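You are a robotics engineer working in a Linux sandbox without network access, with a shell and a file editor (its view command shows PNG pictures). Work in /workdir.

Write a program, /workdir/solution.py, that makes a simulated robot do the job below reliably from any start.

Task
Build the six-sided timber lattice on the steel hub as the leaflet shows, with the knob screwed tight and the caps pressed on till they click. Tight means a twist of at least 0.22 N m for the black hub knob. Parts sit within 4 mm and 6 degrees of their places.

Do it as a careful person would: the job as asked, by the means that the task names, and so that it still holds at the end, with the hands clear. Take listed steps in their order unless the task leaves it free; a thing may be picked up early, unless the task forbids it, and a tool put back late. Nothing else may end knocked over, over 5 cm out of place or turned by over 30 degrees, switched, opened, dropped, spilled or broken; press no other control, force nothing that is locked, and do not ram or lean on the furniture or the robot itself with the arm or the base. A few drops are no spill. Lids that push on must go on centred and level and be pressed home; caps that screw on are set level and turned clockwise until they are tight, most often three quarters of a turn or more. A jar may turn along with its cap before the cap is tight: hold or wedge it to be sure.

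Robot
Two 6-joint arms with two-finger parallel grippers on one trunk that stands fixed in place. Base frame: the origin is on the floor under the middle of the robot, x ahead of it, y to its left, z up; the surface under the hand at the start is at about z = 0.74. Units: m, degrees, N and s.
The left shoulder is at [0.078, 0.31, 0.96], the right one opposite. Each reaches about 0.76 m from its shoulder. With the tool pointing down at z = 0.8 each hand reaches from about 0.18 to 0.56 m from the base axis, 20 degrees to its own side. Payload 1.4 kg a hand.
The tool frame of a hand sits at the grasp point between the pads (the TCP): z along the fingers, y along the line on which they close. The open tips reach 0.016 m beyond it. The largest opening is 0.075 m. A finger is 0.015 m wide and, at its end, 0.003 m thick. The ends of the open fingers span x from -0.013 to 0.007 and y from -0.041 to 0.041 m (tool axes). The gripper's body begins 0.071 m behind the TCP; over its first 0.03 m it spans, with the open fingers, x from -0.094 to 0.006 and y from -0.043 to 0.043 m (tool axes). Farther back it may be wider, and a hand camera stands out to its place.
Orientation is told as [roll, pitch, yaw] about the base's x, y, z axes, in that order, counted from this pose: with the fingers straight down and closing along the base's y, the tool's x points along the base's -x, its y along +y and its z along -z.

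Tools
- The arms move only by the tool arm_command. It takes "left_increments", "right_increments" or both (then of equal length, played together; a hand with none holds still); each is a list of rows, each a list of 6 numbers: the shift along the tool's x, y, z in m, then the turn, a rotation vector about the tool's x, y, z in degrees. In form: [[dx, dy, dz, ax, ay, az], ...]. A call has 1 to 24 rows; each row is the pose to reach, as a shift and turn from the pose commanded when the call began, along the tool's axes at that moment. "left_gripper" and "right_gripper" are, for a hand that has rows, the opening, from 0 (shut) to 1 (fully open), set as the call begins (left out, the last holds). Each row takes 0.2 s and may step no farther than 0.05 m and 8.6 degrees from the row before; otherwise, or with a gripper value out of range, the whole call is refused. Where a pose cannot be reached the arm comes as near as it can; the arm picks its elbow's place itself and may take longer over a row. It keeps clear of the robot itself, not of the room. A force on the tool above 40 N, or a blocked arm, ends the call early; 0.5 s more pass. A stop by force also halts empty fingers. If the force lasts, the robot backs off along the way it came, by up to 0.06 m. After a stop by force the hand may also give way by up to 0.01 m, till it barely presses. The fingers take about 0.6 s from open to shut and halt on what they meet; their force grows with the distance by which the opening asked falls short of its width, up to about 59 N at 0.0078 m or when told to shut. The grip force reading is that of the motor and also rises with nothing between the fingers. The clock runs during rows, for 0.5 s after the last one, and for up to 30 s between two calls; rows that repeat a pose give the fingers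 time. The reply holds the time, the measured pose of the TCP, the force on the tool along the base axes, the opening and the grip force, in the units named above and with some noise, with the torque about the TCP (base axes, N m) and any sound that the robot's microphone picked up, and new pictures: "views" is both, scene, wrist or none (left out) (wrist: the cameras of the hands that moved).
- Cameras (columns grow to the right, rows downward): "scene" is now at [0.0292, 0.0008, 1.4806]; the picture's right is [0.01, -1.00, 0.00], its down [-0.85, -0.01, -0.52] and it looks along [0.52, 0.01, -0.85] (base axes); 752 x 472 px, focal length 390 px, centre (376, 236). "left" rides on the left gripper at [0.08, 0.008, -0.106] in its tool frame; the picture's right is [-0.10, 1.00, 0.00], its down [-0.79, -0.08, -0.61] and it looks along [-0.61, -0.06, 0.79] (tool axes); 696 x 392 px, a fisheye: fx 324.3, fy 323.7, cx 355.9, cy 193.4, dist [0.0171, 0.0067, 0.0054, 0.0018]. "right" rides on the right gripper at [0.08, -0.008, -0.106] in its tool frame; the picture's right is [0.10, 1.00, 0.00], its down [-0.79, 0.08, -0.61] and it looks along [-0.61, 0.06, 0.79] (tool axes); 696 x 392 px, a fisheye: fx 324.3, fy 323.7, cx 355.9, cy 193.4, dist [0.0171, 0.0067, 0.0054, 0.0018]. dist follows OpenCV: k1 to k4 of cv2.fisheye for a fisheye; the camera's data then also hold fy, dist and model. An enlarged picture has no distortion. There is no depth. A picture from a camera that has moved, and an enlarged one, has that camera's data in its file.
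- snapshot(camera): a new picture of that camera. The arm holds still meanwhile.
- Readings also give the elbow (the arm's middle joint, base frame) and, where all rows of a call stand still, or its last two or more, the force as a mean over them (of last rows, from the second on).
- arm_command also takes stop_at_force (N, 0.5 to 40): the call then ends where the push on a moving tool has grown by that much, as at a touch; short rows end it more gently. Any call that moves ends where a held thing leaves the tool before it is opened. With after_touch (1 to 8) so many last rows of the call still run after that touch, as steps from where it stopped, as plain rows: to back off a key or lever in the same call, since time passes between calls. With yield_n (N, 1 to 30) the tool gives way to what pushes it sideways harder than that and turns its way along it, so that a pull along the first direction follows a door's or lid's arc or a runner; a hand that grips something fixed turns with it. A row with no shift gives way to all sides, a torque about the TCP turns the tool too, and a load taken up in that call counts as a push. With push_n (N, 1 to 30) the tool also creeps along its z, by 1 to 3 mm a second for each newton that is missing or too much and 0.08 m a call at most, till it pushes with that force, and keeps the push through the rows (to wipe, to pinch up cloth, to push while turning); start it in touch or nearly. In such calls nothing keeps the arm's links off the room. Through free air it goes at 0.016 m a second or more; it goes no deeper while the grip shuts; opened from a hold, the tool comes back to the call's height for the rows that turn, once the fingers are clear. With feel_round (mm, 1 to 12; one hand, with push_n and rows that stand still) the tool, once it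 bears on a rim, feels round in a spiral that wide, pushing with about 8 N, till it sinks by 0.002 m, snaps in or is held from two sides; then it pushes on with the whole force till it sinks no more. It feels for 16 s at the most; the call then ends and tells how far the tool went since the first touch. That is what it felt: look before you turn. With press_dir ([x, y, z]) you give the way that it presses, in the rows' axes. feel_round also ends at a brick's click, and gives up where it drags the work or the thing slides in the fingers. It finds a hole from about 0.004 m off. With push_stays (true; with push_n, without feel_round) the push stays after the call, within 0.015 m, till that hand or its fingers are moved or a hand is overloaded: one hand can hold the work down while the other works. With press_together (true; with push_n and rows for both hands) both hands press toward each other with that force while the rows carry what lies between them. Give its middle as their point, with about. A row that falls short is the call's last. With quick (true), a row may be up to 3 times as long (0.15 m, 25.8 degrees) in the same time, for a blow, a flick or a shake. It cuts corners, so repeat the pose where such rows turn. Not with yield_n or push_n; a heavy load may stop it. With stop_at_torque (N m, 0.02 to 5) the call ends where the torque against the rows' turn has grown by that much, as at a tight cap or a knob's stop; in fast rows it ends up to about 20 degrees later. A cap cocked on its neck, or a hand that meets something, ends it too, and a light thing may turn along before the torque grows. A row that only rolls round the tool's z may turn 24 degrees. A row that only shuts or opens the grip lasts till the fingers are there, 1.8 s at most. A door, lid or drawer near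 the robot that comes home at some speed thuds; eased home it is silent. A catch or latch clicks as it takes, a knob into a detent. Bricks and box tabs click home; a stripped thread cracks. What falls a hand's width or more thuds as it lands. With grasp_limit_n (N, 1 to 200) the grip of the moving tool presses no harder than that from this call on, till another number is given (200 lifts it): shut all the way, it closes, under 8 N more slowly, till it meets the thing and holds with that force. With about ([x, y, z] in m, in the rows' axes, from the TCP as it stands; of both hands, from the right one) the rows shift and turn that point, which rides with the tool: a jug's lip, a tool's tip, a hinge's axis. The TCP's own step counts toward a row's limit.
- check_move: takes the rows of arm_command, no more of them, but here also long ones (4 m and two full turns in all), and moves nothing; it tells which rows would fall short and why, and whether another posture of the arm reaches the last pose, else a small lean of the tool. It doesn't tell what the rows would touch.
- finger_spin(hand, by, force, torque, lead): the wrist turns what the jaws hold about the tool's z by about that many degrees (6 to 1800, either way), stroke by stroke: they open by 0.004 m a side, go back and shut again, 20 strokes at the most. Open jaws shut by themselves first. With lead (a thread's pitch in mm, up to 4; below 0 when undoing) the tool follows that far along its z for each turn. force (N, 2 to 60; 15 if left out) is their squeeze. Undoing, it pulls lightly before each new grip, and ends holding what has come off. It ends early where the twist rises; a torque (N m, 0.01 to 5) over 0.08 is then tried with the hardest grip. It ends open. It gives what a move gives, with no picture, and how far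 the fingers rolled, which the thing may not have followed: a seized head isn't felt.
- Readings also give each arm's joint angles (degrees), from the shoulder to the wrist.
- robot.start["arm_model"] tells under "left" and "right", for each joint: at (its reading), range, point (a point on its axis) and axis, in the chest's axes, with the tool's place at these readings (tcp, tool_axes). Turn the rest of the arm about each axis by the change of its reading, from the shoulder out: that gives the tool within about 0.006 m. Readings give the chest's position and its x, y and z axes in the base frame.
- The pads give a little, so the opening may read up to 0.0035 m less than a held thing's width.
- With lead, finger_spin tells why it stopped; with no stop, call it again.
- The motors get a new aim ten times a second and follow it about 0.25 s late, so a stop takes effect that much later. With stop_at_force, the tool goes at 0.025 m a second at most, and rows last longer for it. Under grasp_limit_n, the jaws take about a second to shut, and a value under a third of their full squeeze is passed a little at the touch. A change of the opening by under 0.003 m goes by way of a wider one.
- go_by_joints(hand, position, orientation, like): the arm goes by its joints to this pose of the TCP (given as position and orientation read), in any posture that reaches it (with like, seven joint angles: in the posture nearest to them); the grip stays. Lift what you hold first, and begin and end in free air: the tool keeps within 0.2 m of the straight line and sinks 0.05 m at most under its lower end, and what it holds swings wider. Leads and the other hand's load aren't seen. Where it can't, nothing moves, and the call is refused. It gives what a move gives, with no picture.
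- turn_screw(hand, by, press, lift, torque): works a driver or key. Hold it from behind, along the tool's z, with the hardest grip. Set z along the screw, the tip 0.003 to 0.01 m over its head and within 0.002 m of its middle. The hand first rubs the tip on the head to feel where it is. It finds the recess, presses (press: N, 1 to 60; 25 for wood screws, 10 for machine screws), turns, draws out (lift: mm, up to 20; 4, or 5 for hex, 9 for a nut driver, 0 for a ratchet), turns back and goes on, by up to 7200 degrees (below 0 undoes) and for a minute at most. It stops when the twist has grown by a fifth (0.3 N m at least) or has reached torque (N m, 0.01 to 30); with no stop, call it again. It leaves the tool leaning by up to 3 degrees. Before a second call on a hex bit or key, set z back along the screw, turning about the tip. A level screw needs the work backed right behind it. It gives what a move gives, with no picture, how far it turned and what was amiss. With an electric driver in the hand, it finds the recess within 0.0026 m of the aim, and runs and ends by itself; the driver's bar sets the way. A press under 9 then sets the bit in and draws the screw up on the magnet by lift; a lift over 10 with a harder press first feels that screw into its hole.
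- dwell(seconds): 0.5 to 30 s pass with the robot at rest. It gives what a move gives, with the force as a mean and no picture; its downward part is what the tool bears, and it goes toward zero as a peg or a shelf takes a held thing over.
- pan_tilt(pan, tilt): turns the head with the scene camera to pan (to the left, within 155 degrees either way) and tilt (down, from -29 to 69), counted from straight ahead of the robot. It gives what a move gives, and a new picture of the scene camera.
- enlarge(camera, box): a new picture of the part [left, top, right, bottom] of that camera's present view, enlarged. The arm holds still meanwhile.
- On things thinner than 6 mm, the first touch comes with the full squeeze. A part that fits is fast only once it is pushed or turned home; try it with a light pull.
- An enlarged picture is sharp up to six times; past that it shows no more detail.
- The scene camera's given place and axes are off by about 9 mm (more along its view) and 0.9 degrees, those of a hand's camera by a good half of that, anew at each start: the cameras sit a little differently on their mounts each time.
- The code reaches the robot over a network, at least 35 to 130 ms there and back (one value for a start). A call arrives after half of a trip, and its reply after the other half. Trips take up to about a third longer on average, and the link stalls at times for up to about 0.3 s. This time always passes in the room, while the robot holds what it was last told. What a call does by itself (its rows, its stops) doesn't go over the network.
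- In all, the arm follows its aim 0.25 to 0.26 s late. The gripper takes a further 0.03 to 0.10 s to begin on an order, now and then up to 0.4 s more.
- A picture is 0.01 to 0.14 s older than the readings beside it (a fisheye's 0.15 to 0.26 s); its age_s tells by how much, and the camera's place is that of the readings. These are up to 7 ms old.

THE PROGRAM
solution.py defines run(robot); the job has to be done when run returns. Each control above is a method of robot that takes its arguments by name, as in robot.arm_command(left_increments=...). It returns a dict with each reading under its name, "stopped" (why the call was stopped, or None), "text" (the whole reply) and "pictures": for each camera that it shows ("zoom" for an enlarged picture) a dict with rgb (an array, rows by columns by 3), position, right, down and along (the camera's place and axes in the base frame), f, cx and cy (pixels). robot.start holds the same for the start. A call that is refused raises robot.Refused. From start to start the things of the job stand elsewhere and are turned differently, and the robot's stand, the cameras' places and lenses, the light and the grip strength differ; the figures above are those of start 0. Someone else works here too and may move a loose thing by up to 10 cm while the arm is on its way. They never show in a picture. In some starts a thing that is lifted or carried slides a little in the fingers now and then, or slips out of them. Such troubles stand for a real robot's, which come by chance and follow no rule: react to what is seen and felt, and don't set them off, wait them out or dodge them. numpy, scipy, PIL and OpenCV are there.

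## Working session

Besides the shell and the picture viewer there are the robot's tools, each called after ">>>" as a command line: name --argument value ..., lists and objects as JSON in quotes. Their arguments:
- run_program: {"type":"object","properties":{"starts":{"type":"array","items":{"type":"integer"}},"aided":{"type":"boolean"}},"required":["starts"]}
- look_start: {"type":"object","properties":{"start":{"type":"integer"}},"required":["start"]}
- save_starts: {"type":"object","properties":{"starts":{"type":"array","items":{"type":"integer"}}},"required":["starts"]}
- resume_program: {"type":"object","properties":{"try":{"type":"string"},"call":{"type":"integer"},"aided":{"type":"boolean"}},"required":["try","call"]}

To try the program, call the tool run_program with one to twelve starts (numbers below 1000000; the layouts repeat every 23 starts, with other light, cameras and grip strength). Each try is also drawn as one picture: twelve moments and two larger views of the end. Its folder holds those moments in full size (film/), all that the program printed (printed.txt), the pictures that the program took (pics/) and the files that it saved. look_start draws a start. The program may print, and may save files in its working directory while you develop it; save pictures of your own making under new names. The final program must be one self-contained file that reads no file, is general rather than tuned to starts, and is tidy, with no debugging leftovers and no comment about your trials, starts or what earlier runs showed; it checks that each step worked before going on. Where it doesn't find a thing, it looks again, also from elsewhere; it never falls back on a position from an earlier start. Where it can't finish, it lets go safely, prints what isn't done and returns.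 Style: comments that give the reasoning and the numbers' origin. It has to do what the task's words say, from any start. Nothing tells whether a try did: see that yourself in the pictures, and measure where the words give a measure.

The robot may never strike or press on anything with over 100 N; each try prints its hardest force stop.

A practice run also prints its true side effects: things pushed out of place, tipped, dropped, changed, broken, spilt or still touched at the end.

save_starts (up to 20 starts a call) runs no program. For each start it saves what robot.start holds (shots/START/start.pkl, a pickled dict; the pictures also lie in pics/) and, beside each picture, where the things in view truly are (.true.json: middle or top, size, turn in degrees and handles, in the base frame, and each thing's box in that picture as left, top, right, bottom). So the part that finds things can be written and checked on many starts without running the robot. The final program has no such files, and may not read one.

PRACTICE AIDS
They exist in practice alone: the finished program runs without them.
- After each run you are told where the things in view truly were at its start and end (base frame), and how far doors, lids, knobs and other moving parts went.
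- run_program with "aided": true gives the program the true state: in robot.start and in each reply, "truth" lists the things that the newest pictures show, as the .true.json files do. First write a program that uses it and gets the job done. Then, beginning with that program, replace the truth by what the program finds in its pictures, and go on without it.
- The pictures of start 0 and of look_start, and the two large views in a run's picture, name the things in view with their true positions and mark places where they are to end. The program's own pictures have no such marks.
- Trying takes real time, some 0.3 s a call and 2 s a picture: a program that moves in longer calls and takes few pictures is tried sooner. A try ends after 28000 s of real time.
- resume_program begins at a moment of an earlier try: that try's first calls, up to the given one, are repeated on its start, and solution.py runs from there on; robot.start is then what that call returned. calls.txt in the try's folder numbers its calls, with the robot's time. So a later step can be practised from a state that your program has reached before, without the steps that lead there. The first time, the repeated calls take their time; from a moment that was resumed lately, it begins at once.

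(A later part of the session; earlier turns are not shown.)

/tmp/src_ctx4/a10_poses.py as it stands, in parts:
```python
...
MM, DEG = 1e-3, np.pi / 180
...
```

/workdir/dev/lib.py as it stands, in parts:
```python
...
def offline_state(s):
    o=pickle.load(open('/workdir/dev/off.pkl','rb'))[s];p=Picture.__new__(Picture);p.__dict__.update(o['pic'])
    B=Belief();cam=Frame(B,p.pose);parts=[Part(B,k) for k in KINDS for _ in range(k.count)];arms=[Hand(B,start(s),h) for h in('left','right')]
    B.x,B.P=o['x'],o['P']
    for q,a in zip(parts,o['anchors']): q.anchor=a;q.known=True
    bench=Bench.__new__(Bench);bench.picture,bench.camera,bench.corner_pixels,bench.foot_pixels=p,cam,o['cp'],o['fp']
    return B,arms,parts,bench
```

```bash
cd /workdir; cat src/b20*.py src/b30*.py
```

```text
# ----------------------------------------------------------------------------
# Handling a part
# ----------------------------------------------------------------------------

# How far above its place a part comes to rest by itself.
PROUD = {SPOKE: 0.0, LATH: 0.0, KNOB: 7.5 * MM, CAP: 2 * MM}
PITCH = 1.25 * MM   # of the stud, an M8
TIGHT = 0.3         # N m: the task's 0.22, and a third more for the error of the reading
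IDLE_TWIST = 0.05   # N m that the wrist reads while it turns freely
HOLD_DOWN = 30      # N; under it the hub takes over 0.4 N m before it slips on the bench


class Fitter(Workshop):
    """Takes parts, sets them down, and mounts them."""

    def other(self, arm):
        return self.arms[1 - self.arms.index(arm)]

    def approach(self, move):
        """Look at the part from above, once more from just over its grasp, and go down round it."""
        arm, part = move.arm, move.part
        self.park(self.other(arm))
        opening = move.width + 2 * PLAY if move.width else 0
        view = self.viewpoint(arm, part.pose @ move.grasp, 0.07, [part])
        for first in (True, False):
            good = self.see(arm, arm.travel(view, self.room(), opening, wait=3, views="wrist"))
            if part not in good and (first or self.sight.lacks(part)):
                if part not in self.lattice():
                    self.lose(part)
                raise Setback(f"a {part.kind.name} isn't where it was")
            view = shift(z=0.03) @ part.pose @ move.grasp
        tool = part.pose @ move.grasp
        if not self.possible(arm, tool, opening, [part]):
            raise Setback(f"there is no room beside a {part.kind.name}")
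        arm.go(view, tool)
        if arm.settle(tool, 1.5 * MM, 2) > 4 * MM:
            raise Setback(f"the fingers don't get down beside a {part.kind.name}")

    def possible(self, arm, tool, opening, ignore):
        """Whether the arm reaches this pose, and the hand has room there to within what the pictures tell."""
        return arm.reach(tool[None])[1][0] > -2 * DEG and self.room().hand_gaps(arm, tool[None], opening, ignore)[0] > -2 * MM

    def clasp(self, move):
        """Shut the fingers on the part."""
        arm, part = move.arm, move.part
        arm.grip(0)
        if not -6 * MM < arm.opening - move.width < 4 * MM:
            if part not in self.lattice():
                self.lose(part)
            raise Setback(f"the fingers have missed a {part.kind.name}")
        part.hand_over(arm)
        arm.held = part

    def take(self, move):
        arm, part = move.arm, move.part
        self.approach(move)
        # From the lattice, a part has to come clear of the pins.
        lift = 0.03 + 0.012 * (part.pose[2, 3] > TABLE + 0.02)
        self.clasp(move)
        # The pads centre the part and square it; along them, it stays where it was.
        local = inverse(move.grasp)
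        axes = np.kron(np.eye(2), abs(local[:3, :3].T))
        part.loosen(axes @ spread(np.array([0.5, 2, 0.5]), np.array([2, 1, 2])))
        part.assume(local, axes @ spread(np.array([5, 0.5, 5]), np.array([1, 5, 2])))
        arm.load = part.kind.mass
        arm.go(shift(z=lift) @ arm.pose, wait=0)

    def tool_for(self, arm, place):
        return place @ inverse(arm.held.local)

    def let_go(self, arm, parent):
        arm.load = 0.0
        arm.relax()
        part, arm.held = arm.held, None
        part.hand_over(parent)
        arm.grip(arm.opening + 2 * PLAY + 2 * MM)
        return part

    def put(self, move):
        """Set the held part down on the bench."""
        arm, part, place = move.arm, move.part, move.place @ move.turn
        self.see(arm, arm.travel(arm.raised(place @ move.grasp, 0.04), self.room(), wait=3, views="wrist"))
        # If it has swung in the fingers, it lands as nearly level as the hand can bring it.
        for share in np.linspace(0, 1, 5):
            tool = between(self.tool_for(arm, place), place @ move.grasp, share)
            tool = shift(z=TABLE - apply(tool @ part.local, np.vstack(part.kind.shape.corners))[:, 2].min()) @ tool
            if self.possible(arm, tool, arm.opening + 2 * PLAY, [part]):
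                break
        arm.go(shift(z=0.015) @ tool, shift(z=-1.5 * MM) @ tool, step=8 * MM, free=False)
        self.let_go(arm, None)
        x, y, _ = part.pose[:3, 3]
        part.put(flat(x, y, heading(part.pose), TABLE), None, sliding(3, 3))
        arm.go(shift(z=0.03) @ arm.pose, wait=0)

    def rake(self, move):
        arm, part = move.arm, move.part
        self.approach(move)
        pull = (move.place[:3, 3] - part.pose[:3, 3]) * (1, 1, 0)
        self.lose(part)
        arm.go(shift(*pull) @ arm.pose, step=8 * MM, free=False)
        back = shift(*(-0.01 * unit(pull))) @ arm.pose
        arm.go(back, shift(z=0.04) @ back, wait=0)

    def bearers(self, seat):
        """The parts whose pins a seat is on."""
        if seat.kind in (SPOKE, KNOB):
            return [self.hub]
        spokes = [other.part for other in self.seats if other.kind is SPOKE]
        return [spokes[(seat.number + k) % 6] for k in range(1 + (seat.kind is LATH))]

    def seat_pose(self, move):
        """Where the part has to go. Laths and caps follow the pins as these truly stand."""
        seat = move.seat
        place = self.hub.pose @ seat.local
        if seat.kind in (LATH, CAP):
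            pins = np.array([apply(spoke.pose, (SPOKE_PIN, 0, PIN_TOP)) for spoke in self.bearers(seat)])
            x, y, _ = pins[-1] - pins[0]
            place = flat(*pins.mean(0)[:2], np.arctan2(y, x) if seat.kind is LATH else heading(place), place[2, 3])
        return place @ move.turn

    def holes(self, move):
        """Where the part's holes are, counted from where they belong."""
        holes = HOLES[move.part.kind]
        return apply(inverse(self.seat_pose(move)) @ move.part.pose, holes) - holes

    def line_up(self, move):
        """Bring the held part to 3 mm above where it starts onto its pins; tell the tool's pose on the seat."""
        arm, part, seat = move.arm, move.part, move.seat
        above = shift(z=seat.travel + 3 * MM)
        view = self.viewpoint(arm, self.tool_for(arm, self.seat_pose(move)), 0.07, self.bearers(seat))
        good = self.see(arm, arm.travel(view, self.room(), wait=3, views="wrist"))
        if part not in good:
            raise Setback(f"the {part.kind.name} isn't seen in the fingers")
        if not any(other in good for other in self.lattice()):
            raise Setback("the lattice isn't where it was")
        tool = self.tool_for(arm, self.seat_pose(move))
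        if not self.possible(arm, tool, arm.opening, [part]):
            raise Setback(f"the {part.kind.name} can't be mounted as it lies in the fingers")
        arm.travel(shift(z=0.015) @ above @ tool, self.room(), wait=0)
        self.see(arm, arm.go(above @ tool, wait=3, views="wrist"))
        tool = self.tool_for(arm, self.seat_pose(move))
        arm.settle(above @ tool, 0.8 * MM)
        return tool

    def clicked(self, move):
        return move.part.kind is CAP and "snap" in self.heard

    def slide_on(self, move):
        """Lower the held part down its pins as far as it goes, and press a cap on till it clicks."""
        arm, kind, rest = move.arm, move.part.kind, PROUD[move.part.kind]
        for _ in range(3):
            tool = shift(z=rest) @ self.line_up(move)
            arm.go(tool, step=4 * MM, wait=0, free=False)
            for force, stir in ((4, 0), (5, 6 * MM), (10, 6 * MM)):
                arm.press(tool, force, stir)
                if self.holes(move)[:, 2].max() < rest + 2 * MM:
                    break
            # The part may have given way in the fingers instead; only a picture tells.
            self.see(arm, arm.relax(views="wrist"))
            down = self.holes(move)[:, 2].max() < rest + 2.5 * MM
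            # A cap takes 4 to 10 N; from 25 N it slides in the fingers.
            for force in (7, 11, 15, 19) if down and kind is CAP else ():
                if not self.clicked(move):
                    arm.press(self.tool_for(arm, self.seat_pose(move)), force)
            if self.clicked(move) or down and kind is not CAP:
                return
            arm.go(shift(z=move.seat.travel + 0.01) @ tool, wait=0)
        raise Setback(f"a {kind.name} doesn't go onto its pin")

    def release(self, move):
        """Let the part go on its seat, and look whether it sits there."""
        arm, seat, tool = move.arm, move.seat, move.arm.pose
        part = self.let_go(arm, self.hub)
        self.hub.loosen(sliding(1, 1), level=True)
        for spoke in self.lattice() if seat.kind is not SPOKE else ():
            if spoke.kind is SPOKE:
                spoke.loosen(sliding(0, 0.5), about=SPOKE_HOLE * X)
        place, rest = inverse(self.hub.pose) @ self.seat_pose(move), 0.0
        if seat.kind is KNOB:
            place, rest = flat(0, 0, heading(part.local), part.local[2, 3]), PROUD[KNOB]
        part.put(place, self.hub, spread(np.array([1.5, 1.5, 4]), 2))
        seat.part, part.seat = part, seat
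        arm.go(shift(z=0.03) @ arm.pose, wait=0)
        for height in (0.07, 0.11):
            good = self.see(arm, arm.travel(self.viewpoint(arm, tool, height, [part]), self.room(), wait=3, views="wrist"))
            off = self.holes(move) - rest * UP
            if part in good and norm(off[:, :2]).max() < 3.5 * MM and off[:, 2].max() < 3 * MM:
                return
        if part in good or self.sight.lacks(part):
            self.lose(part)
            part.known = part in good
            raise Setback(f"a {part.kind.name} doesn't sit on its pin")

    def mount(self, move):
        self.heard = ""
        self.slide_on(move)
        if move.part.kind is KNOB:   # a first stroke makes the thread take
            move.part.seat = move.seat
            self.turn_knob(move)
        self.release(move)

    def stroke(self, move, yaw, height):
        """How far the hand can turn the knob clockwise from that place on the stud."""
        angles = np.arange(41) * 5 * DEG
        tools = self.hub.pose @ flat(0, 0, yaw - angles, height) @ move.grasp
        free = (move.arm.reach(tools)[1] > 8 * DEG) & (self.room().hand_gaps(move.arm, tools, 60 * MM, [move.part]) > 0)
        return angles[max(np.argmin(np.r_[free, False]) - 1, 0)]

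    def turn_knob(self, move):
        """One stroke, leaning on the knob so that the hub can't turn along; tell the twist at its end."""
        arm, place = move.arm, inverse(self.hub.pose) @ move.part.pose
        yaw, height = heading(place), place[2, 3]
        stroke = self.stroke(move, yaw, height)

        def tool(angle):
            return self.hub.pose @ flat(0, 0, yaw - angle, height) @ move.grasp

        def turn_through(angles, push):
            arm.play(arm.leading([arm.reading_for(tool(angle)) for angle in angles], push))

        # Pictures tell the height to 1 mm; well above the spokes, the knob spins freely.
        if height - PITCH * stroke / (2 * np.pi) > SPOKE_HEIGHT + 1.3 * MM:
            arm.press(tool(0), HOLD_DOWN / 3)
            turn_through(np.linspace(0, stroke, 2 + int(stroke / (7 * DEG)))[1:], HOLD_DOWN / 3)
            return 0.0
        arm.press(tool(0), HOLD_DOWN)
        angle, twists = 0.0, [0.0] * 3
        # Once the flange bears, the twist grows by 0.012 N m a degree; if it doesn't get there in
        # 30 degrees, the hub is turning along. A reading is off by 0.03 N m, so three count together.
        while angle < stroke and np.mean(twists[-3:]) < TIGHT and np.sum(np.array(twists) > 0.15) < 15:
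            step = (2 if max(twists[-2:]) > 0.1 or len(twists) < 5 else 8) * DEG
            turn_through([angle + step / 2, angle + step], HOLD_DOWN)
            angle += step
            twists.append(arm.torque[2] - IDLE_TWIST)
        return np.mean(twists[-3:])

    def regrip_knob(self, move):
        """Let the knob go, turn back, and take it where the longest stroke begins."""
        arm = move.arm
        knob = self.let_go(arm, self.hub)
        height = knob.local[2, 3]
        yaw = max(heading(knob.local) + np.arange(6) * 60 * DEG, key=lambda yaw: self.stroke(move, yaw, height))
        start = self.hub.pose @ flat(0, 0, yaw, height)
        # Of the two ways round, only the one that the wrist's joint goes is open.
        about = arm.joints[5] - arm.reach((start @ move.grasp)[None])[0][0, 5]
        back = about + wrap(yaw - heading(knob.local) - about)
        angles = np.linspace(back, 0, 2 + int(abs(back) / (7.5 * DEG)))
        knob.put(flat(0, 0, yaw, height), self.hub, spread(np.array([0.3, 0.3, 1.5]), np.array([1, 1, 3])))
        self.hub.loosen(sliding(0.5, 1), level=True)
        self.see(arm, arm.follow([arm.reading_for(start @ spin(-angle) @ move.grasp) for angle in angles], wait=3, views="wrist"))
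        arm.settle(self.hub.pose @ flat(0, 0, heading(knob.local), knob.local[2, 3]) @ move.grasp, 1.5 * MM, 2)
        self.clasp(move)

    def knob_move(self, knob):
        """The hand and the grasp that give the longest strokes."""
        moves = [Move(0, arm, knob, GRASPS[KNOB], 0, turned, turned, seat=knob.seat) for arm in self.arms for turned in range(6)]
        return max(moves, key=lambda move: self.stroke(move, heading(knob.local), knob.local[2, 3]))

    def screw(self, move):
        """Turn the knob till it is tight. The thread is six turns long, and a stroke up to half a turn."""
        self.approach(move)
        self.clasp(move)
        for _ in range(40):
            if self.turn_knob(move) >= TIGHT:
                self.tight = True
                self.let_go(move.arm, self.hub)
                self.hub.loosen(sliding(1, 2), level=True)
                for part in self.lattice()[1:-1]:
                    part.loosen(sliding(0, 1), about=SPOKE_HOLE * X)
                self.see(move.arm, move.arm.go(move.arm.raised(move.arm.pose, 0.07), wait=3, views="wrist"))
                return
            self.regrip_knob(move)
        raise Setback("the knob doesn't get tight")


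# ----------------------------------------------------------------------------
# The job
# ----------------------------------------------------------------------------

class Job(Fitter):
    """Goes through the leaflet's steps. Each move is planned from what is known then, so after
    a setback it is enough to empty the hands and look round."""

    def __init__(self, robot):
        super().__init__(robot)
        self.site, self.founded = None, False   # where the hub belongs, and whether it is there
        self.move = None                        # the move under way
        self.surveyed = None                    # the leaflet's step for which all was last checked

    def due(self):
        """The leaflet's step that is to be done, or None after the last."""
        return min((seat.step for seat in self.seats if not seat.part or seat.kind is KNOB and not self.tight), default=None)

    def planner(self):
        if self.site is None:
            self.site = Planner(self.arms, self.bench, self.parts, self.seats).choose_site()
            self.founded = norm(self.site[:2, 3] - self.hub.pose[:2, 3]) < 1e-6
        if self.founded:
            self.site = self.hub.pose
        return Planner(self.arms, self.bench, self.parts, self.seats, self.site)

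    def look_round(self):
        self.survey()
        for arm in self.arms:
            if not arm.calibrated:
                self.calibrate(arm)
                self.park(arm)
        self.search()
        if not self.hub.known:
            raise Setback("the hub isn't found")
        if len(self.lattice()) == 1 and self.site is not None and norm(self.hub.pose[:2, 3] - self.site[:2, 3]) > 0.02:
            self.site = None
        self.surveyed = self.due()

    def step(self):
        """Make the next move."""
        knob = next(seat.part for seat in self.seats if seat.kind is KNOB)
        self.move = move = self.knob_move(knob) if knob and not self.tight else self.planner().next_move()
        if move is None:
            raise Setback(f"no part for step {self.due()} can be taken")
        if move.part is knob:
            self.screw(move)
        elif not move.width:
            self.rake(move)
            self.surveyed = None
        else:
            self.take(move)
            (self.mount if move.seat else self.put)(move)
            self.founded |= move.part is self.hub
        self.move = None

    def recover(self):
        """After a move that failed, get the hand empty and away from the parts."""
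        move = self.move
        arm, part = move.arm, move.part
        part.snags.append((arm, move.grasp))
        move.setbacks += 1
        arm.relax(opening=0 if arm.held else None)
        if arm.held and arm.opening < 3 * MM:
            arm.held, arm.load = None, 0.0
            self.lose(part)
        if not arm.held:
            arm.grip(max(arm.opening + PLAY, move.width + 2 * PLAY))
            arm.go(arm.raised(arm.pose, 0.04), wait=0)
        elif part.seat or move.seat and self.clicked(move):
            self.release(move)
        else:
            away = self.planner().put_away(move) if move.setbacks < 3 else None
            if away:
                arm.go(arm.raised(arm.pose, np.clip(TABLE + PIN_TOP + 0.01 - part.pose[2, 3], 0.01, 0.045)), wait=0)
                self.put(away)
            else:
                self.set_down(arm)
        self.move = None

    def set_down(self, arm):
        """Lower what the hand holds onto whatever lies below, and let it go."""
        lowest = apply(arm.held.pose, arm.held.kind.shape.points)[:, 2].min()
        with contextlib.suppress(Setback):
            arm.go(shift(z=TABLE - lowest) @ arm.pose, step=4 * MM, stop_at_force=8)
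        self.lose(self.let_go(arm, None))
        arm.go(arm.raised(arm.pose, 0.04), wait=0)

    def build(self):
        """Go on till the lattice is whole, or till eight setbacks or 15 moves have brought no progress."""
        progress = setbacks = moves = 0
        while setbacks < 8 and moves < 15:
            try:
                if self.move:
                    self.recover()
                if self.surveyed is None or self.surveyed != self.due():
                    self.look_round()
                if not self.due():
                    return
                moves += 1
                self.step()
            except Setback as setback:
                print(f"Setback: {setback}.")
                self.surveyed = None
                setbacks += 1
            if len(self.lattice()) + self.tight > progress:
                progress, setbacks, moves = len(self.lattice()) + self.tight, 0, 0

    def leave(self):
        """Empty the hands and take them away, whatever has happened."""
        for _ in range(4):
            with contextlib.suppress(Setback):
                if self.move:
                    self.recover()
                for arm in self.arms:
                    self.park(arm)
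                return

    def faults(self):
        """What isn't as the task asks."""
        faults = [] if self.tight else ["the knob isn't tight"]
        for seat in self.seats:
            if not seat.part:
                faults.append(f"a {seat.kind.name} of step {seat.step} isn't mounted")
            elif norm(seat.part.local[:3, 3] - seat.local[:3, 3]) > 4 * MM:
                faults.append(f"a {seat.kind.name} seems to be over 4 mm off its place")
        return faults


def run(robot):
    job = Job(robot)
    try:
        job.build()
    finally:
        job.leave()
    print("Not done: " + "; ".join(job.faults()) + "." if job.faults() else "The lattice is built.")
```

```bash
cd /workdir; cat dev/harness.py; cat dev/main.py; cat dev/mk.sh; cat dev/ed.py; cat dev/rp.py; cat dev/fake.py; cat dev/st.py; cat dev/ev.py; sed -n 20,40p src/a40*.py; ls src; ls runs; nproc
```

```text
# ---- development harness
import pickle,time,sys,os,traceback,io
np.set_printoptions(precision=1,suppress=True,linewidth=200,floatmode='fixed')
class _P(pickle.Pickler):
    def persistent_id(s,o):
        if isinstance(o,Kind): return ('kind',(list(KINDS)+FINGERS).index(o))
        if isinstance(o,type) and o.__name__ in globals() and globals()[o.__name__] is o and o.__module__ in('<run_path>','__main__','lib','builtins_') : return ('cls',o.__name__)
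        if o is _G.get('robot'): return ('robot',0)
        if getattr(o,'__name__','')=='call' and hasattr(o,'__self__'): return ('call',0)
        if isinstance(o,Sight): return ('none',0)
class _U(pickle.Unpickler):
    def persistent_load(s,p):
        return {'kind':lambda:(list(KINDS)+FINGERS)[p[1]],'cls':lambda:globals()[p[1]],'robot':lambda:_G.get('robot'),'call':lambda:None,'none':lambda:None}[p[0]]()
_G={'robot':object(),'n':0,'pics':0,'err':[]}
def dump(job,name):
    p=job.bench.picture;keep=p.colour,p.hues,p.tones;p.colour=p.hues=p.tones=None
    def red(o): return (object.__new__,(type(o),),o.__dict__)
    class PP(_P):
        def reducer_override(s,o):
            if not isinstance(o,type) and globals().get(type(o).__name__) is type(o) and hasattr(o,'__dict__'): return (np.ndarray.__new__.__self__ and __import__('copyreg')._reconstructor,(type(o),object,None),o.__dict__)
            return NotImplemented
    with open(name,'wb') as f: PP(f).dump(job)
    p.colour,p.hues,p.tones=keep
def load(name):
    job=_U(open(name,'rb')).load()
    for a in job.arms: a.call=job.call
    return job
LOG=open('log.txt','w') if os.path.basename(os.getcwd())!='dev' else sys.stdout
def say(*a): print('[%d]'%_G['n'],*a,file=LOG,flush=True)
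def mmdeg(T): return step_of(T)/spread(1,1)
_call=Workshop.call
def call(self,name,**kw):
    r=_call(self,name,**kw);_G['n']+=1;_G['t']=r.get('time',_G.get('t'))
    if 'truth' in r: _G['truth']=r['truth']
    ex=[l for l in r['text'].split('\n') if not l.startswith(('time','left_','right_','chest','head pan')) and 'joints allow' not in l]
    if _G.get('v') and name!='enlarge':
        for h in ('left','right'):
            if h+'_increments' in kw or kw.get('hand')==h: say('    .',h[0],len(kw.get(h+'_increments',[])),'op %.1f ff %.0f'%(r[h+'_opening']*1e3,r[h+'_finger_force']),'F',r[h+'_wrist_force'],'M',r[h+'_torque'],'pos',np.array(r[h+'_position'])*1e3,'t',r['time'])
    if _G.get('tw') is not None and name=='arm_command': _G['tw'].append(r[_G['twh']+'_torque'][2])
    if ex and name!='enlarge': say('  >',name,' | '.join(ex)[:400])
    return r
Workshop.call=call
_follow=Arm.follow
def follow(self,readings,wait=2,free=True,**kw):
    q0=self.linkage.angles(self.reading);r=_follow(self,readings,wait,free,**kw)
    _G['err'].append((self.name,free,wait,len(readings),self.load,q0,self.linkage.angles(readings[-1]),self.linkage.angles(self.reading),(self.reading-readings[-1])[:3,3],self.linkage.angles(readings[max(-3,-len(readings))])))
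    return r
Arm.follow=follow
def shot(job,sight,good,tag):
    im=np.ascontiguousarray(sight.picture.colour[...,::-1]).astype(np.uint8);im=(255*(im/255.)**.7).astype(np.uint8)
    for t,o in sight.outlines(list(sight.visible(job.known())),job.belief.x).items():
        for p in o.pixel[::2]: cv2.circle(im,tuple(int(a) for a in np.round(p*16)),10,(0,255,0) if t in good else (0,0,255),-1,cv2.LINE_AA,4)
    cv2.putText(im,'%d %s'%(_G['n'],tag),(5,20),0,.6,(0,255,255),2);cv2.imwrite('s%04d.jpg'%_G['n'],im)
_see=Workshop.see
def see(self,arm,reply=None,*a,**kw):
    h=arm.held;l0=h.local if h else None;T0=arm.pose;hub0=self.hub.pose;t0=time.process_time()
    good=_see(self,arm,reply,*a,**kw);shot(self,self.sight,good,arm.name)
    rel=lambda T,H:inverse(H)@T
    say('  see',' '.join('%s%d'%(t.kind.name[0].upper() if t is h else t.kind.name[0],o.quality*100) for t,o in good.items()),'| arm',(arm.pose-T0)[:3,3]*1e3,'hub',(self.hub.pose-hub0)[:2,3]*1e3,*(('held',mmdeg(inverse(l0)@h.local)) if h else ()),'%.1fs'%(time.process_time()-t0))
    return good
Workshop.see=see
def hook(cls,name,before=None,after=None):
    old=getattr(cls,name)
    def new(self,*a,**k):
        if before: before(self,*a,**k)
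        r=old(self,*a,**k)
        if after: after(self,r,*a,**k)
        return r
    setattr(cls,name,new)
def tell(self,move,what=''):
    p=move.part
    say('MOVE',what,p.kind.name,self.parts.index(p),move.arm.name,'seat %d'%move.seat.number if move.seat else 'to %s'%(move.place[:2,3]*1e3),'from',p.pose[:3,3]*1e3,'lean %.0f'%(lean_of(p.pose)/DEG),'tilt %.0f'%(np.arccos(np.clip(-(p.pose@move.grasp)[2,2],-1,1))/DEG),'at',move.grasp[:3,3]*1e3,'w %.0f cost %.1f t %s'%(move.width*1e3,move.cost,_G['t']))
def off(self,tag,move): say(' ',tag,'off',mmdeg(inverse(self.seat_pose(move))@move.part.pose),'F',move.arm.force,'op %.1f'%(move.arm.opening*1e3))
hook(Fitter,'approach',tell)
hook(Fitter,'line_up',None,lambda s,r,m:off(s,'lined',m))
hook(Fitter,'slide_on',None,lambda s,r,m:off(s,'slid',m))
hook(Fitter,'release',None,lambda s,r,m:off(s,'after',m))
hook(Arm,'press',None,lambda s,r,tool,force,stir=0:say('  press',force,stir,'dz %.1f'%((s.pose-tool)[2,3]*1e3),'F',s.force))
hook(Fitter,'turn_knob',lambda s,m:_G.update(tw=[],twh=m.arm.name,tk=(inverse(s.hub.pose)@m.part.pose)),
     lambda s,r,m:(say('  knob z %.1f stroke %.0f twist %.2f'%(_G['tk'][2,3]*1e3,s.stroke(m,heading(_G['tk']),_G['tk'][2,3])/DEG,r),np.round(np.array(_G['tw'])*100).astype(int),'F',m.arm.force,'hub',mmdeg(s.hub.pose)[[0,1,5]]),_G.update(tw=None)))
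def skews(s): return np.array([wrap(heading(q.part.local)-heading(q.local))/DEG for q in s.seats if q.kind is SPOKE and q.part])
hook(Job,'look_round',None,lambda s,r:say('ROUND step',s.due(),'missing',[(s.parts.index(p),p.kind.name) for p in s.missing()],'hub',mmdeg(s.hub.pose)[[0,1,5]],'skews',skews(s)))
hook(Job,'step',lambda s:dump(s,'state_%d.pkl'%_G['n']))
hook(Job,'recover',lambda s:(dump(s,'state_%d.pkl'%_G['n']),say('RECOVER',s.move.part.kind.name,'held',bool(s.move.arm.held),'op %.1f'%(s.move.arm.opening*1e3),'at',s.move.part.pose[:3,3]*1e3)))
hook(Workshop,'lose',lambda s,p:say('  lose',p.kind.name,s.parts.index(p),p.pose[:3,3]*1e3))
hook(Sight,'identify',None,lambda s,r,p,place:_G['n']>14 and say('  identify',p.kind.name,r,place[:2,3]*1e3,*((mmdeg(p.pose),) if r else ())))
_si=Setback.__init__
Setback.__init__=lambda s,*a:(_si(s,*a),say('SETBACK',*a))[0]
def begin(robot,state=None):
    _G['robot']=robot
    if not state: return Job(robot)
    job=load(state);_G['n']=int(state.split('_')[-1][:-4])
    robot.start.setdefault('pictures',{}).update(pickle.load(open('/workdir/shots/0/start.pkl','rb'))['pictures']);_G['t']=0
    return job
class Halt(Exception): pass
def whole(job):
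    try:
        try: job.build()
        finally: dump(job,'state_%d.pkl'%_G['n']);job.leave()
    except Halt: pass
    except Exception: say(traceback.format_exc());print(traceback.format_exc()[-600:])
    import resource
    print('calls',_G['n'],'t',_G.get('t'),'cpu %.0f'%time.process_time(),'MB',resource.getrusage(0).ru_maxrss//1024,'seated',len(job.lattice())-1,'skews',skews(job),job.faults()[:3])
    for q in job.seats:
        if q.part: say('END',q.kind.name,q.number,mmdeg(inverse(q.local)@q.part.local),q.part.pose[:3,3]*1e3)
_turn=Fitter.turn_knob
def turn_knob(self,move):
    r=_turn(self,move)
    if .15<r<TIGHT:
        _G['weak']=_G.get('weak',0)+1
        if _G['weak']>=2: print('weak twist',r);return TIGHT
    return r
Fitter.turn_knob=turn_knob
def run(robot):
    whole(begin(robot))
#!/bin/sh
cd /workdir; cat src/a*.py src/b*.py dev/harness.py ${1:-dev/main.py} > solution.py; python3 -m pyflakes solution.py 2>/dev/null | head; python3 -c "compile(open('solution.py').read(),'s','exec')"
def sub(f,a,b):
    f='/workdir/'+f;s=open(f).read();assert s.count(a)==1,(f,a[:60],s.count(a));open(f,'w').write(s.replace(a,b))
def cut(f,a,b,new):
    f='/workdir/'+f;s=open(f).read();assert s.count(a)==1,(f,a,s.count(a));i=s.index(a);j=s.index(b,i+1) if b else len(s);open(f,'w').write(s[:i]+new+s[j:])
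import sys
_a=sys.argv;__name__='rp'
exec(open('fake.py').read().split('def main')[0])
import st;st.dump=lambda *a:None
_f=Arm.follow
def follow(s,readings,*a,**k):
    j,room=s.linkage.solve(np.array(readings));i=room.argmin()
    print('   follow',s.name,len(readings),'end',readings[-1][:3,3]*1e3,np.round(j[-1]/DEG).astype(int),'minroom %.0f at %d'%(room[i]/DEG,i),np.round(j[i]/DEG).astype(int) if room[i]<5*DEG else '')
    return _f(s,readings,*a,**k)
Arm.follow=follow
_G['t']=0
def rp(run,n):
    import re
    fs=sorted(int(re.findall(r'state_(\d+)',f)[0]) for f in glob.glob(f'../runs/{run}/state_*.pkl'));n=max(k for k in fs if k<=n)
    job=load(f'../runs/{run}/state_{n}.pkl');_G['n']=n;job.robot=Fake(job,0)
    print('state',n,[(a.name,np.round(a.joints/DEG).astype(int)) for a in job.arms]);return job
def pic(run,n,cam):
    import json
    from PIL import Image
    fs=sorted(glob.glob(f'../runs/{run}/pics/*_{cam}.png'),key=lambda f:abs(int(os.path.basename(f).split('_')[0])-n));print(fs[0])
    d=json.load(open(fs[0][:-4]+'.json'));d['rgb']=np.array(Image.open(fs[0]).convert('RGB'));return d
def pic_at(run,arm):
    import json
    from PIL import Image
    want=(arm.reading@arm.camera.anchor)[:3,3]
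    f=min(glob.glob(f'../runs/{run}/pics/*_{arm.name}.json'),key=lambda f:norm(np.array(json.load(open(f))['position'])-want))
    d=json.load(open(f));print(f,norm(np.array(d['position'])-want));d['rgb']=np.array(Image.open(f[:-5]+'.png').convert('RGB'));return d
_j=Outline.judge
def judge(s,place):
    _j(s,place)
    if _G.get('j'):
        hit = ramp(s.trust, 0, 0.5) * ramp(np.abs(s.misfit()) / max(1, 0.35 * s.scale), 1.6, 0.8)
        tells = s.weight[:, None] * (s.across[:, :3] @ place[:3, :2]) ** 2;tells += 0.02 * tells.sum(1, keepdims=True)
        print('   judge',s.kind.name,len(s),'q',np.round(hit@tells/tells.sum(0)*100),'detail %.2f'%s.detail,'share %.2f scale %.1f'%(s.share,s.scale));_G['o']=s,hit,tells
Outline.judge=judge
def show_hits(sight,box=None,k=3):
    s,hit,tells=_G['o'];im=cv2.resize(np.ascontiguousarray(sight.picture.colour[...,::-1]).astype(np.uint8),None,fx=k,fy=k,interpolation=cv2.INTER_CUBIC);im=(255*(im/255.)**.7).astype(np.uint8)
    for p,h,t in zip(s.pixel,hit,tells[:,0]/tells[:,0].sum()): cv2.circle(im,tuple(int(a) for a in np.round(((p+.5)*k-.5)*16)),int(16+600*t),(0,int(255*h),int(255*(1-h))),1,cv2.LINE_AA,4)
    if box: im=im[box[1]*k:box[3]*k,box[0]*k:box[2]*k]
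    cv2.imwrite('/tmp/m.png',im)
from st import *
import random
from st import _G
class Fake:
    class Refused(Exception): pass
    def __init__(s,job,p): s.job=job;s.start=start(0);s.cmd={a.name:a.reading for a in job.arms};s.op={a.name:a.opening for a in job.arms};s.t=0;s.p=p;s.turned=0
    def arm_command(s,**k):
        r={'stopped':None,'text':'','time':s.t,'pictures':{}}
        for a in s.job.arms:
            h=a.name;rows=k.get(h+'_increments');T=a.reading
            if rows:
                assert len(rows)<=24;s.t+=.5+.2*len(rows)
                s.cmd[h]=a.command@stepped(np.array(rows[-1])*spread(1000,1));T=s.cmd[h]
                if _G.get('tw') is not None or _G.get('pr'): T=_G.get('want',T)
                if h+'_gripper' in k: s.op[h]=k[h+'_gripper']*.075 or (s.job.move.width if s.job.move and s.op[h]>0 else 0)
                if a.held and not a.held.seat and random.random()<s.p:
                    r['stopped']='fake';s.op[h]*=random.random()<.5
                if a.held and a.held.kind is CAP and _G.get('pr'): r['text']='heard: snap'
            j=np.zeros(7);j[a.linkage.used]=a.linkage.angles(T)/DEG
            r.update({h+'_joint angles':j,h+'_orientation':Rotation.from_matrix(T[:3,:3]@FINGERS_DOWN).as_euler('xyz',degrees=True),h+'_position':T[:3,3],h+'_opening':s.op[h],h+'_wrist_force':np.zeros(3),h+'_torque':np.array([0,0,.4])})
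        return r
_aim=Arm.aim
def aim(s,reading,lead=0.,push=0.): _G['want']=reading;return _aim(s,reading,lead,push)
Arm.aim=aim
_pr=Arm.press
def press(s,*a,**k):
    _G['pr']=1
    try: return _pr(s,*a,**k)
    finally: _G['pr']=0
Arm.press=press
class S0:
    def lacks(s,p): return False
def see(self,arm,reply=None):
    self.sight=S0()
    k=self.parts[7]
    if k.seat and k.parent is self.hub: k.anchor=shift(z=-.6*MM)@k.anchor
    return {p:1 for p in self.known()}
Workshop.see=see
def survey(self):
    for a in self.arms: self.park(a)
    for p in self.missing(): p.put(flat(*p.pose[:2,3],heading(p.pose),TABLE),None);p.known=True
Workshop.survey=survey
dump=lambda *a:None
import lib;lib.dump=dump
def main(s,p):
    B,arms,parts,bench=offline_state(s);R=FakeRobot();R.start=start(s);job=Job(R)
    job.belief.x,job.belief.P=B.x,B.P;bench.camera=job.head;job.bench=bench
    for a,b in zip(job.parts,parts): a.anchor=b.anchor;a.known=True
    for a in job.arms: a.calibrated=True
    job.robot=Fake(job,p);whole(job)
if __name__ in('__main__','lib'):
    import st;st.dump=dump
    random.seed(1);main(int(sys.argv[1]),float(sys.argv[2]))
from lib import *
__name__='lib'
for _f in sorted(glob.glob('/workdir/src/b*.py'))+['/workdir/dev/harness.py']: exec(compile(open(_f).read(),_f,'exec'))
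import lib
lib.__dict__.update({k:v for k,v in globals().items() if k not in lib.__dict__ and not k.startswith('__')})
class FakeRobot: start=start(0)
_G['robot']=FakeRobot()
import sys,re
# ev.py run [from [to]] : compact events
f=sys.argv[1];a=int(sys.argv[2]) if len(sys.argv)>2 else 0;b=int(sys.argv[3]) if len(sys.argv)>3 else 1e9;full=len(sys.argv)>4
last=None
for l in open(f'/workdir/runs/{f}/log.txt'):
    m=re.match(r'\[(\d+)\]',l)
    if not m or not a<=int(m[1])<=b: continue
    l=re.sub(r'(\d)\.\d\b',r'\1',l.rstrip()) if re.search('MOVE|lose|identify|RECOVER',l) else l.rstrip()
    l=re.sub(r' +',' ',l).replace('[ ','[')
    if 'out of reach' in l:
        if last!='o': print(l[:6],'out of reach',l[l.find('(row'):][:90])
        last='o';continue
    if 'END' in l or 'stops so far' in l and 'stopped' not in l and 'heard' not in l: continue
    if not full and re.search(r' see | press | off \[| knob z|heard: snap|> arm_command .*stopped',l): continue
    last=None;print(re.sub(r' t \d+$| at \[.*?\] w',' w',l)[:150])

    def fade(self, index, sigma, kept):
        """Let these unknowns drift back toward a fresh draw of that spread."""
        self.x[index] *= kept
        self.P[index] *= kept
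        self.P[:, index] *= kept
        self.P[index, index] += (1 - kept ** 2) * np.square(sigma)

    def solve(self, J, H, g, x):
        """The state and covariance after evidence H, g (normal equations) on J x, taken at x."""
        PJ = self.P @ J.T
        gain = np.linalg.solve((np.eye(len(H)) + H @ J @ PJ).T, PJ.T).T
        P = self.P - gain @ H @ PJ.T
        return self.x + gain @ (H @ J @ (x - self.x) - g), (P + P.T) / 2


class Frame:
    """A pose that is uncertain relative to its parent: None (the room), an arm or another frame."""

    def __init__(self, belief, anchor, parent=None, sigma=(0,) * 6):
        self.belief, self.anchor, self.parent = belief, anchor, parent
a00_head.py
a10_poses.py
a20_shapes.py
a25_hand.py
a30_pictures.py
a40_belief.py
a50_kinematics.py
a60_bench.py
a70_room.py
a80_grasps.py
a90_arm.py
b10_eyes.py
b20_job.py
b30_job.py
002_start1
003_start0
004_start1
005_start1
006_start1
007_start1
007_start2
007_start4
008_start0
008_start1
008_start10
008_start11
008_start2
008_start3
008_start4
008_start5
008_start6
008_start7
008_start8
008_start9
009_start1
009_start4
010_start1
011_start1
012_start1
013_start1
014_start0
014_start2
015_start2
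016_start2
017_start2
018_start2
019_start0
020_start0
021_start2
022_start0
022_start1
022_start10
022_start11
022_start2
022_start3
022_start4
022_start5
022_start6
022_start7
022_start8
022_start9
023_start10
2
```

```bash
cd /workdir; grep -h "out of reach" runs/022_*/log.txt | cut -c1-330 | sort | uniq | shuf -n 8 --random-source=<(yes); echo; grep -h "  > " runs/022_*/log.txt | sed 's/^\[[0-9]*\] *//; s/[0-9.]\+/N/g' | cut -c1-150 | sort | uniq -c | sort -rn | head -20; cd dev; cat > t1.py <<'E'
from st import *
B,arms,parts,bench=offline_state(1)
for a in arms: print(a.linkage.base*1e3,a.linkage.signs,np.angle(a.linkage.fore/a.linkage.upper)/DEG,a.linkage.low/DEG,a.linkage.high/DEG,abs(a.linkage.upper)*1e3,abs(a.linkage.fore)*1e3)
E
python3 t1.py; cat lib.py | head -50; grep -h "knob z" ../runs/022_*/log.txt | awk '$8>0.1' | cut -c1-200
```

```text
[251]   > arm_command left hand out of reach, approached as far as the arm can: row 1 (row 1: joint 6 at its end (1 is at the shoulder); short by 0.001 m and 7.0 degrees)
[436]   > arm_command left hand out of reach, approached as far as the arm can: row 3 (row 3: joint 6 at its end (1 is at the shoulder); short by 0.003 m and 5.0 degrees)
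[242]   > arm_command left hand out of reach, approached as far as the arm can: row 1 (row 1: joint 6 at its end (1 is at the shoulder); short by 0.001 m and 7.0 degrees)
[231]   > arm_command left hand out of reach, approached as far as the arm can: row 1 (row 1: joint 6 at its end (1 is at the shoulder); short by 0.002 m and 7.0 degrees)
[248]   > arm_command left hand out of reach, approached as far as the arm can: row 2 (row 2: joint 6 at its end (1 is at the shoulder); short by 0.003 m and 5.0 degrees)
[283]   > arm_command left hand out of reach, approached as far as the arm can: row 1 (row 1: joint 6 at its end (1 is at the shoulder); short by 0.03 m and 1.0 degrees)
[364]   > arm_command left hand out of reach, approached as far as the arm can: row 1 (row 1: joint 6 at its end (1 is at the shoulder); short by 0.002 m and 8.0 degrees)
[258]   > arm_command left hand out of reach, approached as far as the arm can: row 24 (row 24: joint 6 at its end (1 is at the shoulder); short by 0.001 m and 3.0 degrees)

    416 > arm_command left hand out of reach, approached as far as the arm can: row N (row N: joint N at its end (N is at the shoulder); short by N m and N de
    216 > arm_command stops so far: N
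    185 > arm_command stops so far: N, the hardest at N N
    137 > arm_command left hand out of reach, approached as far as the arm can: row N (row N: the arm would meet the robot's body; short by N m and N degrees)
     16 > pan_tilt stops so far: N, the hardest at N N
     16 > arm_command heard: snap
      8 > pan_tilt stops so far: N
      8 > arm_command left hand out of reach, approached as far as the arm can: row N (row N: the arm can't take that pose from this posture; short by N m and
      7 > arm_command heard: snap | stops so far: N
      5 > arm_command right hand out of reach, approached as far as the arm can: row N (row N: the arm would meet the other arm; short by N m and N degrees)
      4 > arm_command stops so far: N, the hardest at N N | stopped in row N (left hand): the force on the tool passed its limit at N N (the readings are from
      4 > arm_command stopped in row N (left hand): the held thing left the tool; the commanded pose is now the measured one
      3 > arm_command left hand out of reach, approached as far as the arm can: row N (row N: the arm would meet the other arm; short by N m and N degrees)
      2 > arm_command right hand out of reach, approached as far as the arm can: row N (row N: joint N at its end (N is at the shoulder); short by N m and N d
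      1 > arm_command stops so far: N | stopped in row N (right hand): the held thing left the tool; the commanded pose is now the measured one
      1 > arm_command stops so far: N | stopped in row N (left hand): the arm was blocked (arm near the robot's body); the commanded pose is now the measured 
      1 > arm_command right hand out of reach, approached as far as the arm can: row N (row N: the arm would meet the other arm; short by N m and N degrees) |
      1 > arm_command heard: pop, pop, pop | stops so far: N
      1 > arm_command heard: pop | stops so far: N
      1 > arm_command heard: pop
[ 59.9 300.1 960.0] [-1.0  1.0  1.0  1.0 -1.0 -1.0] -13.77885349077145 [-148.0  -88.0    2.0  -88.0    2.0 -118.0] [173.0 118.0 175.0  88.0 178.0 118.0] 263.97637613644036 252.16228930243733
[  59.7 -299.9  960.0] [1.0 1.0 1.0 1.0 1.0 1.0] -13.751029147036496 [-148.0  -88.0    2.0  -88.0    2.0 -118.0] [173.0 118.0 175.0  88.0 178.0 118.0] 264.0028132904447 252.26567261475586
import glob,pickle,sys,json,os,time
for _f in sorted(glob.glob('/workdir/src/a*.py')): exec(compile(open(_f).read(),_f,'exec'))
np.set_printoptions(precision=4,suppress=True,linewidth=170)
def shots(run):
    S=pickle.load(open(f'{run}/shots.pkl','rb'))
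    for k,s in enumerate(S):
        s['data']=[dict(c,rgb=cv2.imread(f'{run}/v{k:03d}_{i}.png')[...,::-1].copy()) for i,c in enumerate(s['cams'])]
    return S
def draw(rgb,outs,scale=1,col=(0,255,0),im=None):
    if im is None: im=cv2.resize(np.ascontiguousarray(rgb[...,::-1]),None,fx=scale,fy=scale,interpolation=cv2.INTER_CUBIC)
    for o in outs:
        for p in o.pixel: cv2.circle(im,tuple(int(a) for a in np.round(((p+.5)*scale-.5)*16)),12,col,-1,cv2.LINE_AA,4)
    return im
def tile(ims,cols,out='/tmp/m.png',w=None):
    if w: ims=[cv2.resize(i,(w,i.shape[0]*w//i.shape[1]),interpolation=cv2.INTER_AREA) for i in ims]
    H=max(i.shape[0] for i in ims);W=max(i.shape[1] for i in ims)
    M=np.zeros((H*((len(ims)+cols-1)//cols),W*cols,3),np.uint8)
    for k,i in enumerate(ims): M[k//cols*H:k//cols*H+i.shape[0],k%cols*W:k%cols*W+i.shape[1]]=i
    cv2.imwrite(out,M)
def start(s): return pickle.load(open(f'/workdir/shots/{s}/start.pkl','rb'))
def offline_survey(s):
    S=shots(f'/workdir/runs/008_start{s}');D=S[4]['data'];p=Picture(D[0]);b=p.bench_hues(p.pose,None);p.classify(b)
    B=Belief();cam=Frame(B,p.pose,None,spread(np.array([7,7,11]),.7));parts=[Part(B,k) for k in KINDS for _ in range(k.count)]
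    bench=Bench(p,cam);Z=[Picture(d) for d in D[1:]];[z.classify(z.bench_hues(z.pose,b)) for z in Z]
    for kind in KINDS:
        cam.anchor=p.pose
        known=[q for q in parts if q.known];pl=Sight(p,cam,known).spot(kind,bench.in_view,kind.count+2);pix=[bench.pixels(T[:3,3]) for T in pl]
        for px,T in zip(pix,pl):
            free=[q for q in parts if q.kind is kind and not q.known]
            if not free: continue
            T[:3,3]=p.ground(bench.eye(),px)
            def off(z): cam.anchor=z.pose;return norm((z.project(apply(inverse(cam.pose),T[:3,3]))/(z.width,z.height)-.5))
            z=min(Z,key=off);cam.anchor=z.pose
            sg=Sight(z,cam,[q for q in parts if q.known]);sg.GOOD=.2;sg.identify(free[0],T)
    cam.anchor=p.pose
    return S,B,cam,parts,bench
def offline_state(s):
    o=pickle.load(open('/workdir/dev/off.pkl','rb'))[s];p=Picture.__new__(Picture);p.__dict__.update(o['pic'])
    B=Belief();cam=Frame(B,p.pose);parts=[Part(B,k) for k in KINDS for _ in range(k.count)];arms=[Hand(B,start(s),h) for h in('left','right')]
    B.x,B.P=o['x'],o['P']
    for q,a in zip(parts,o['anchors']): q.anchor=a;q.known=True
    bench=Bench.__new__(Bench);bench.picture,bench.camera,bench.corner_pixels,bench.foot_pixels=p,cam,o['cp'],o['fp']
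    return B,arms,parts,bench
[431]   knob z 27.9 stroke 180 twist 0.31 [ 2 13  9 11 10  8 13 10 10  9  7  8  6  9  8 11 13 12 13 15 15 32 32 36 39] F [-0.6  0.3 25.3] hub [374.3 -21.2  39.9]
[537]   knob z 27.2 stroke 180 twist 0.30 [ 7  4 13  8 14  9 11 13  9  6 10 10  4  9  3  8 13  9 19 11 24 23 36 33 36] F [ 2.8  0.4 28.6] hub [373.2 -60.1 -20.6]
[467]   knob z 27.8 stroke 180 twist 0.36 [ 7 17 18 12 19 20 25 31 33 40 50] F [-2.5 -3.1 27.1] hub [370.1  -0.7  49.8]
[459]   knob z 28.0 stroke 180 twist 0.39 [-6  7  3  5  5  6  9 13 12 11 18 16 19 24 26 34 40 58] F [ 1.1  1.8 26.1] hub [379.8 -60.7  39.7]
```

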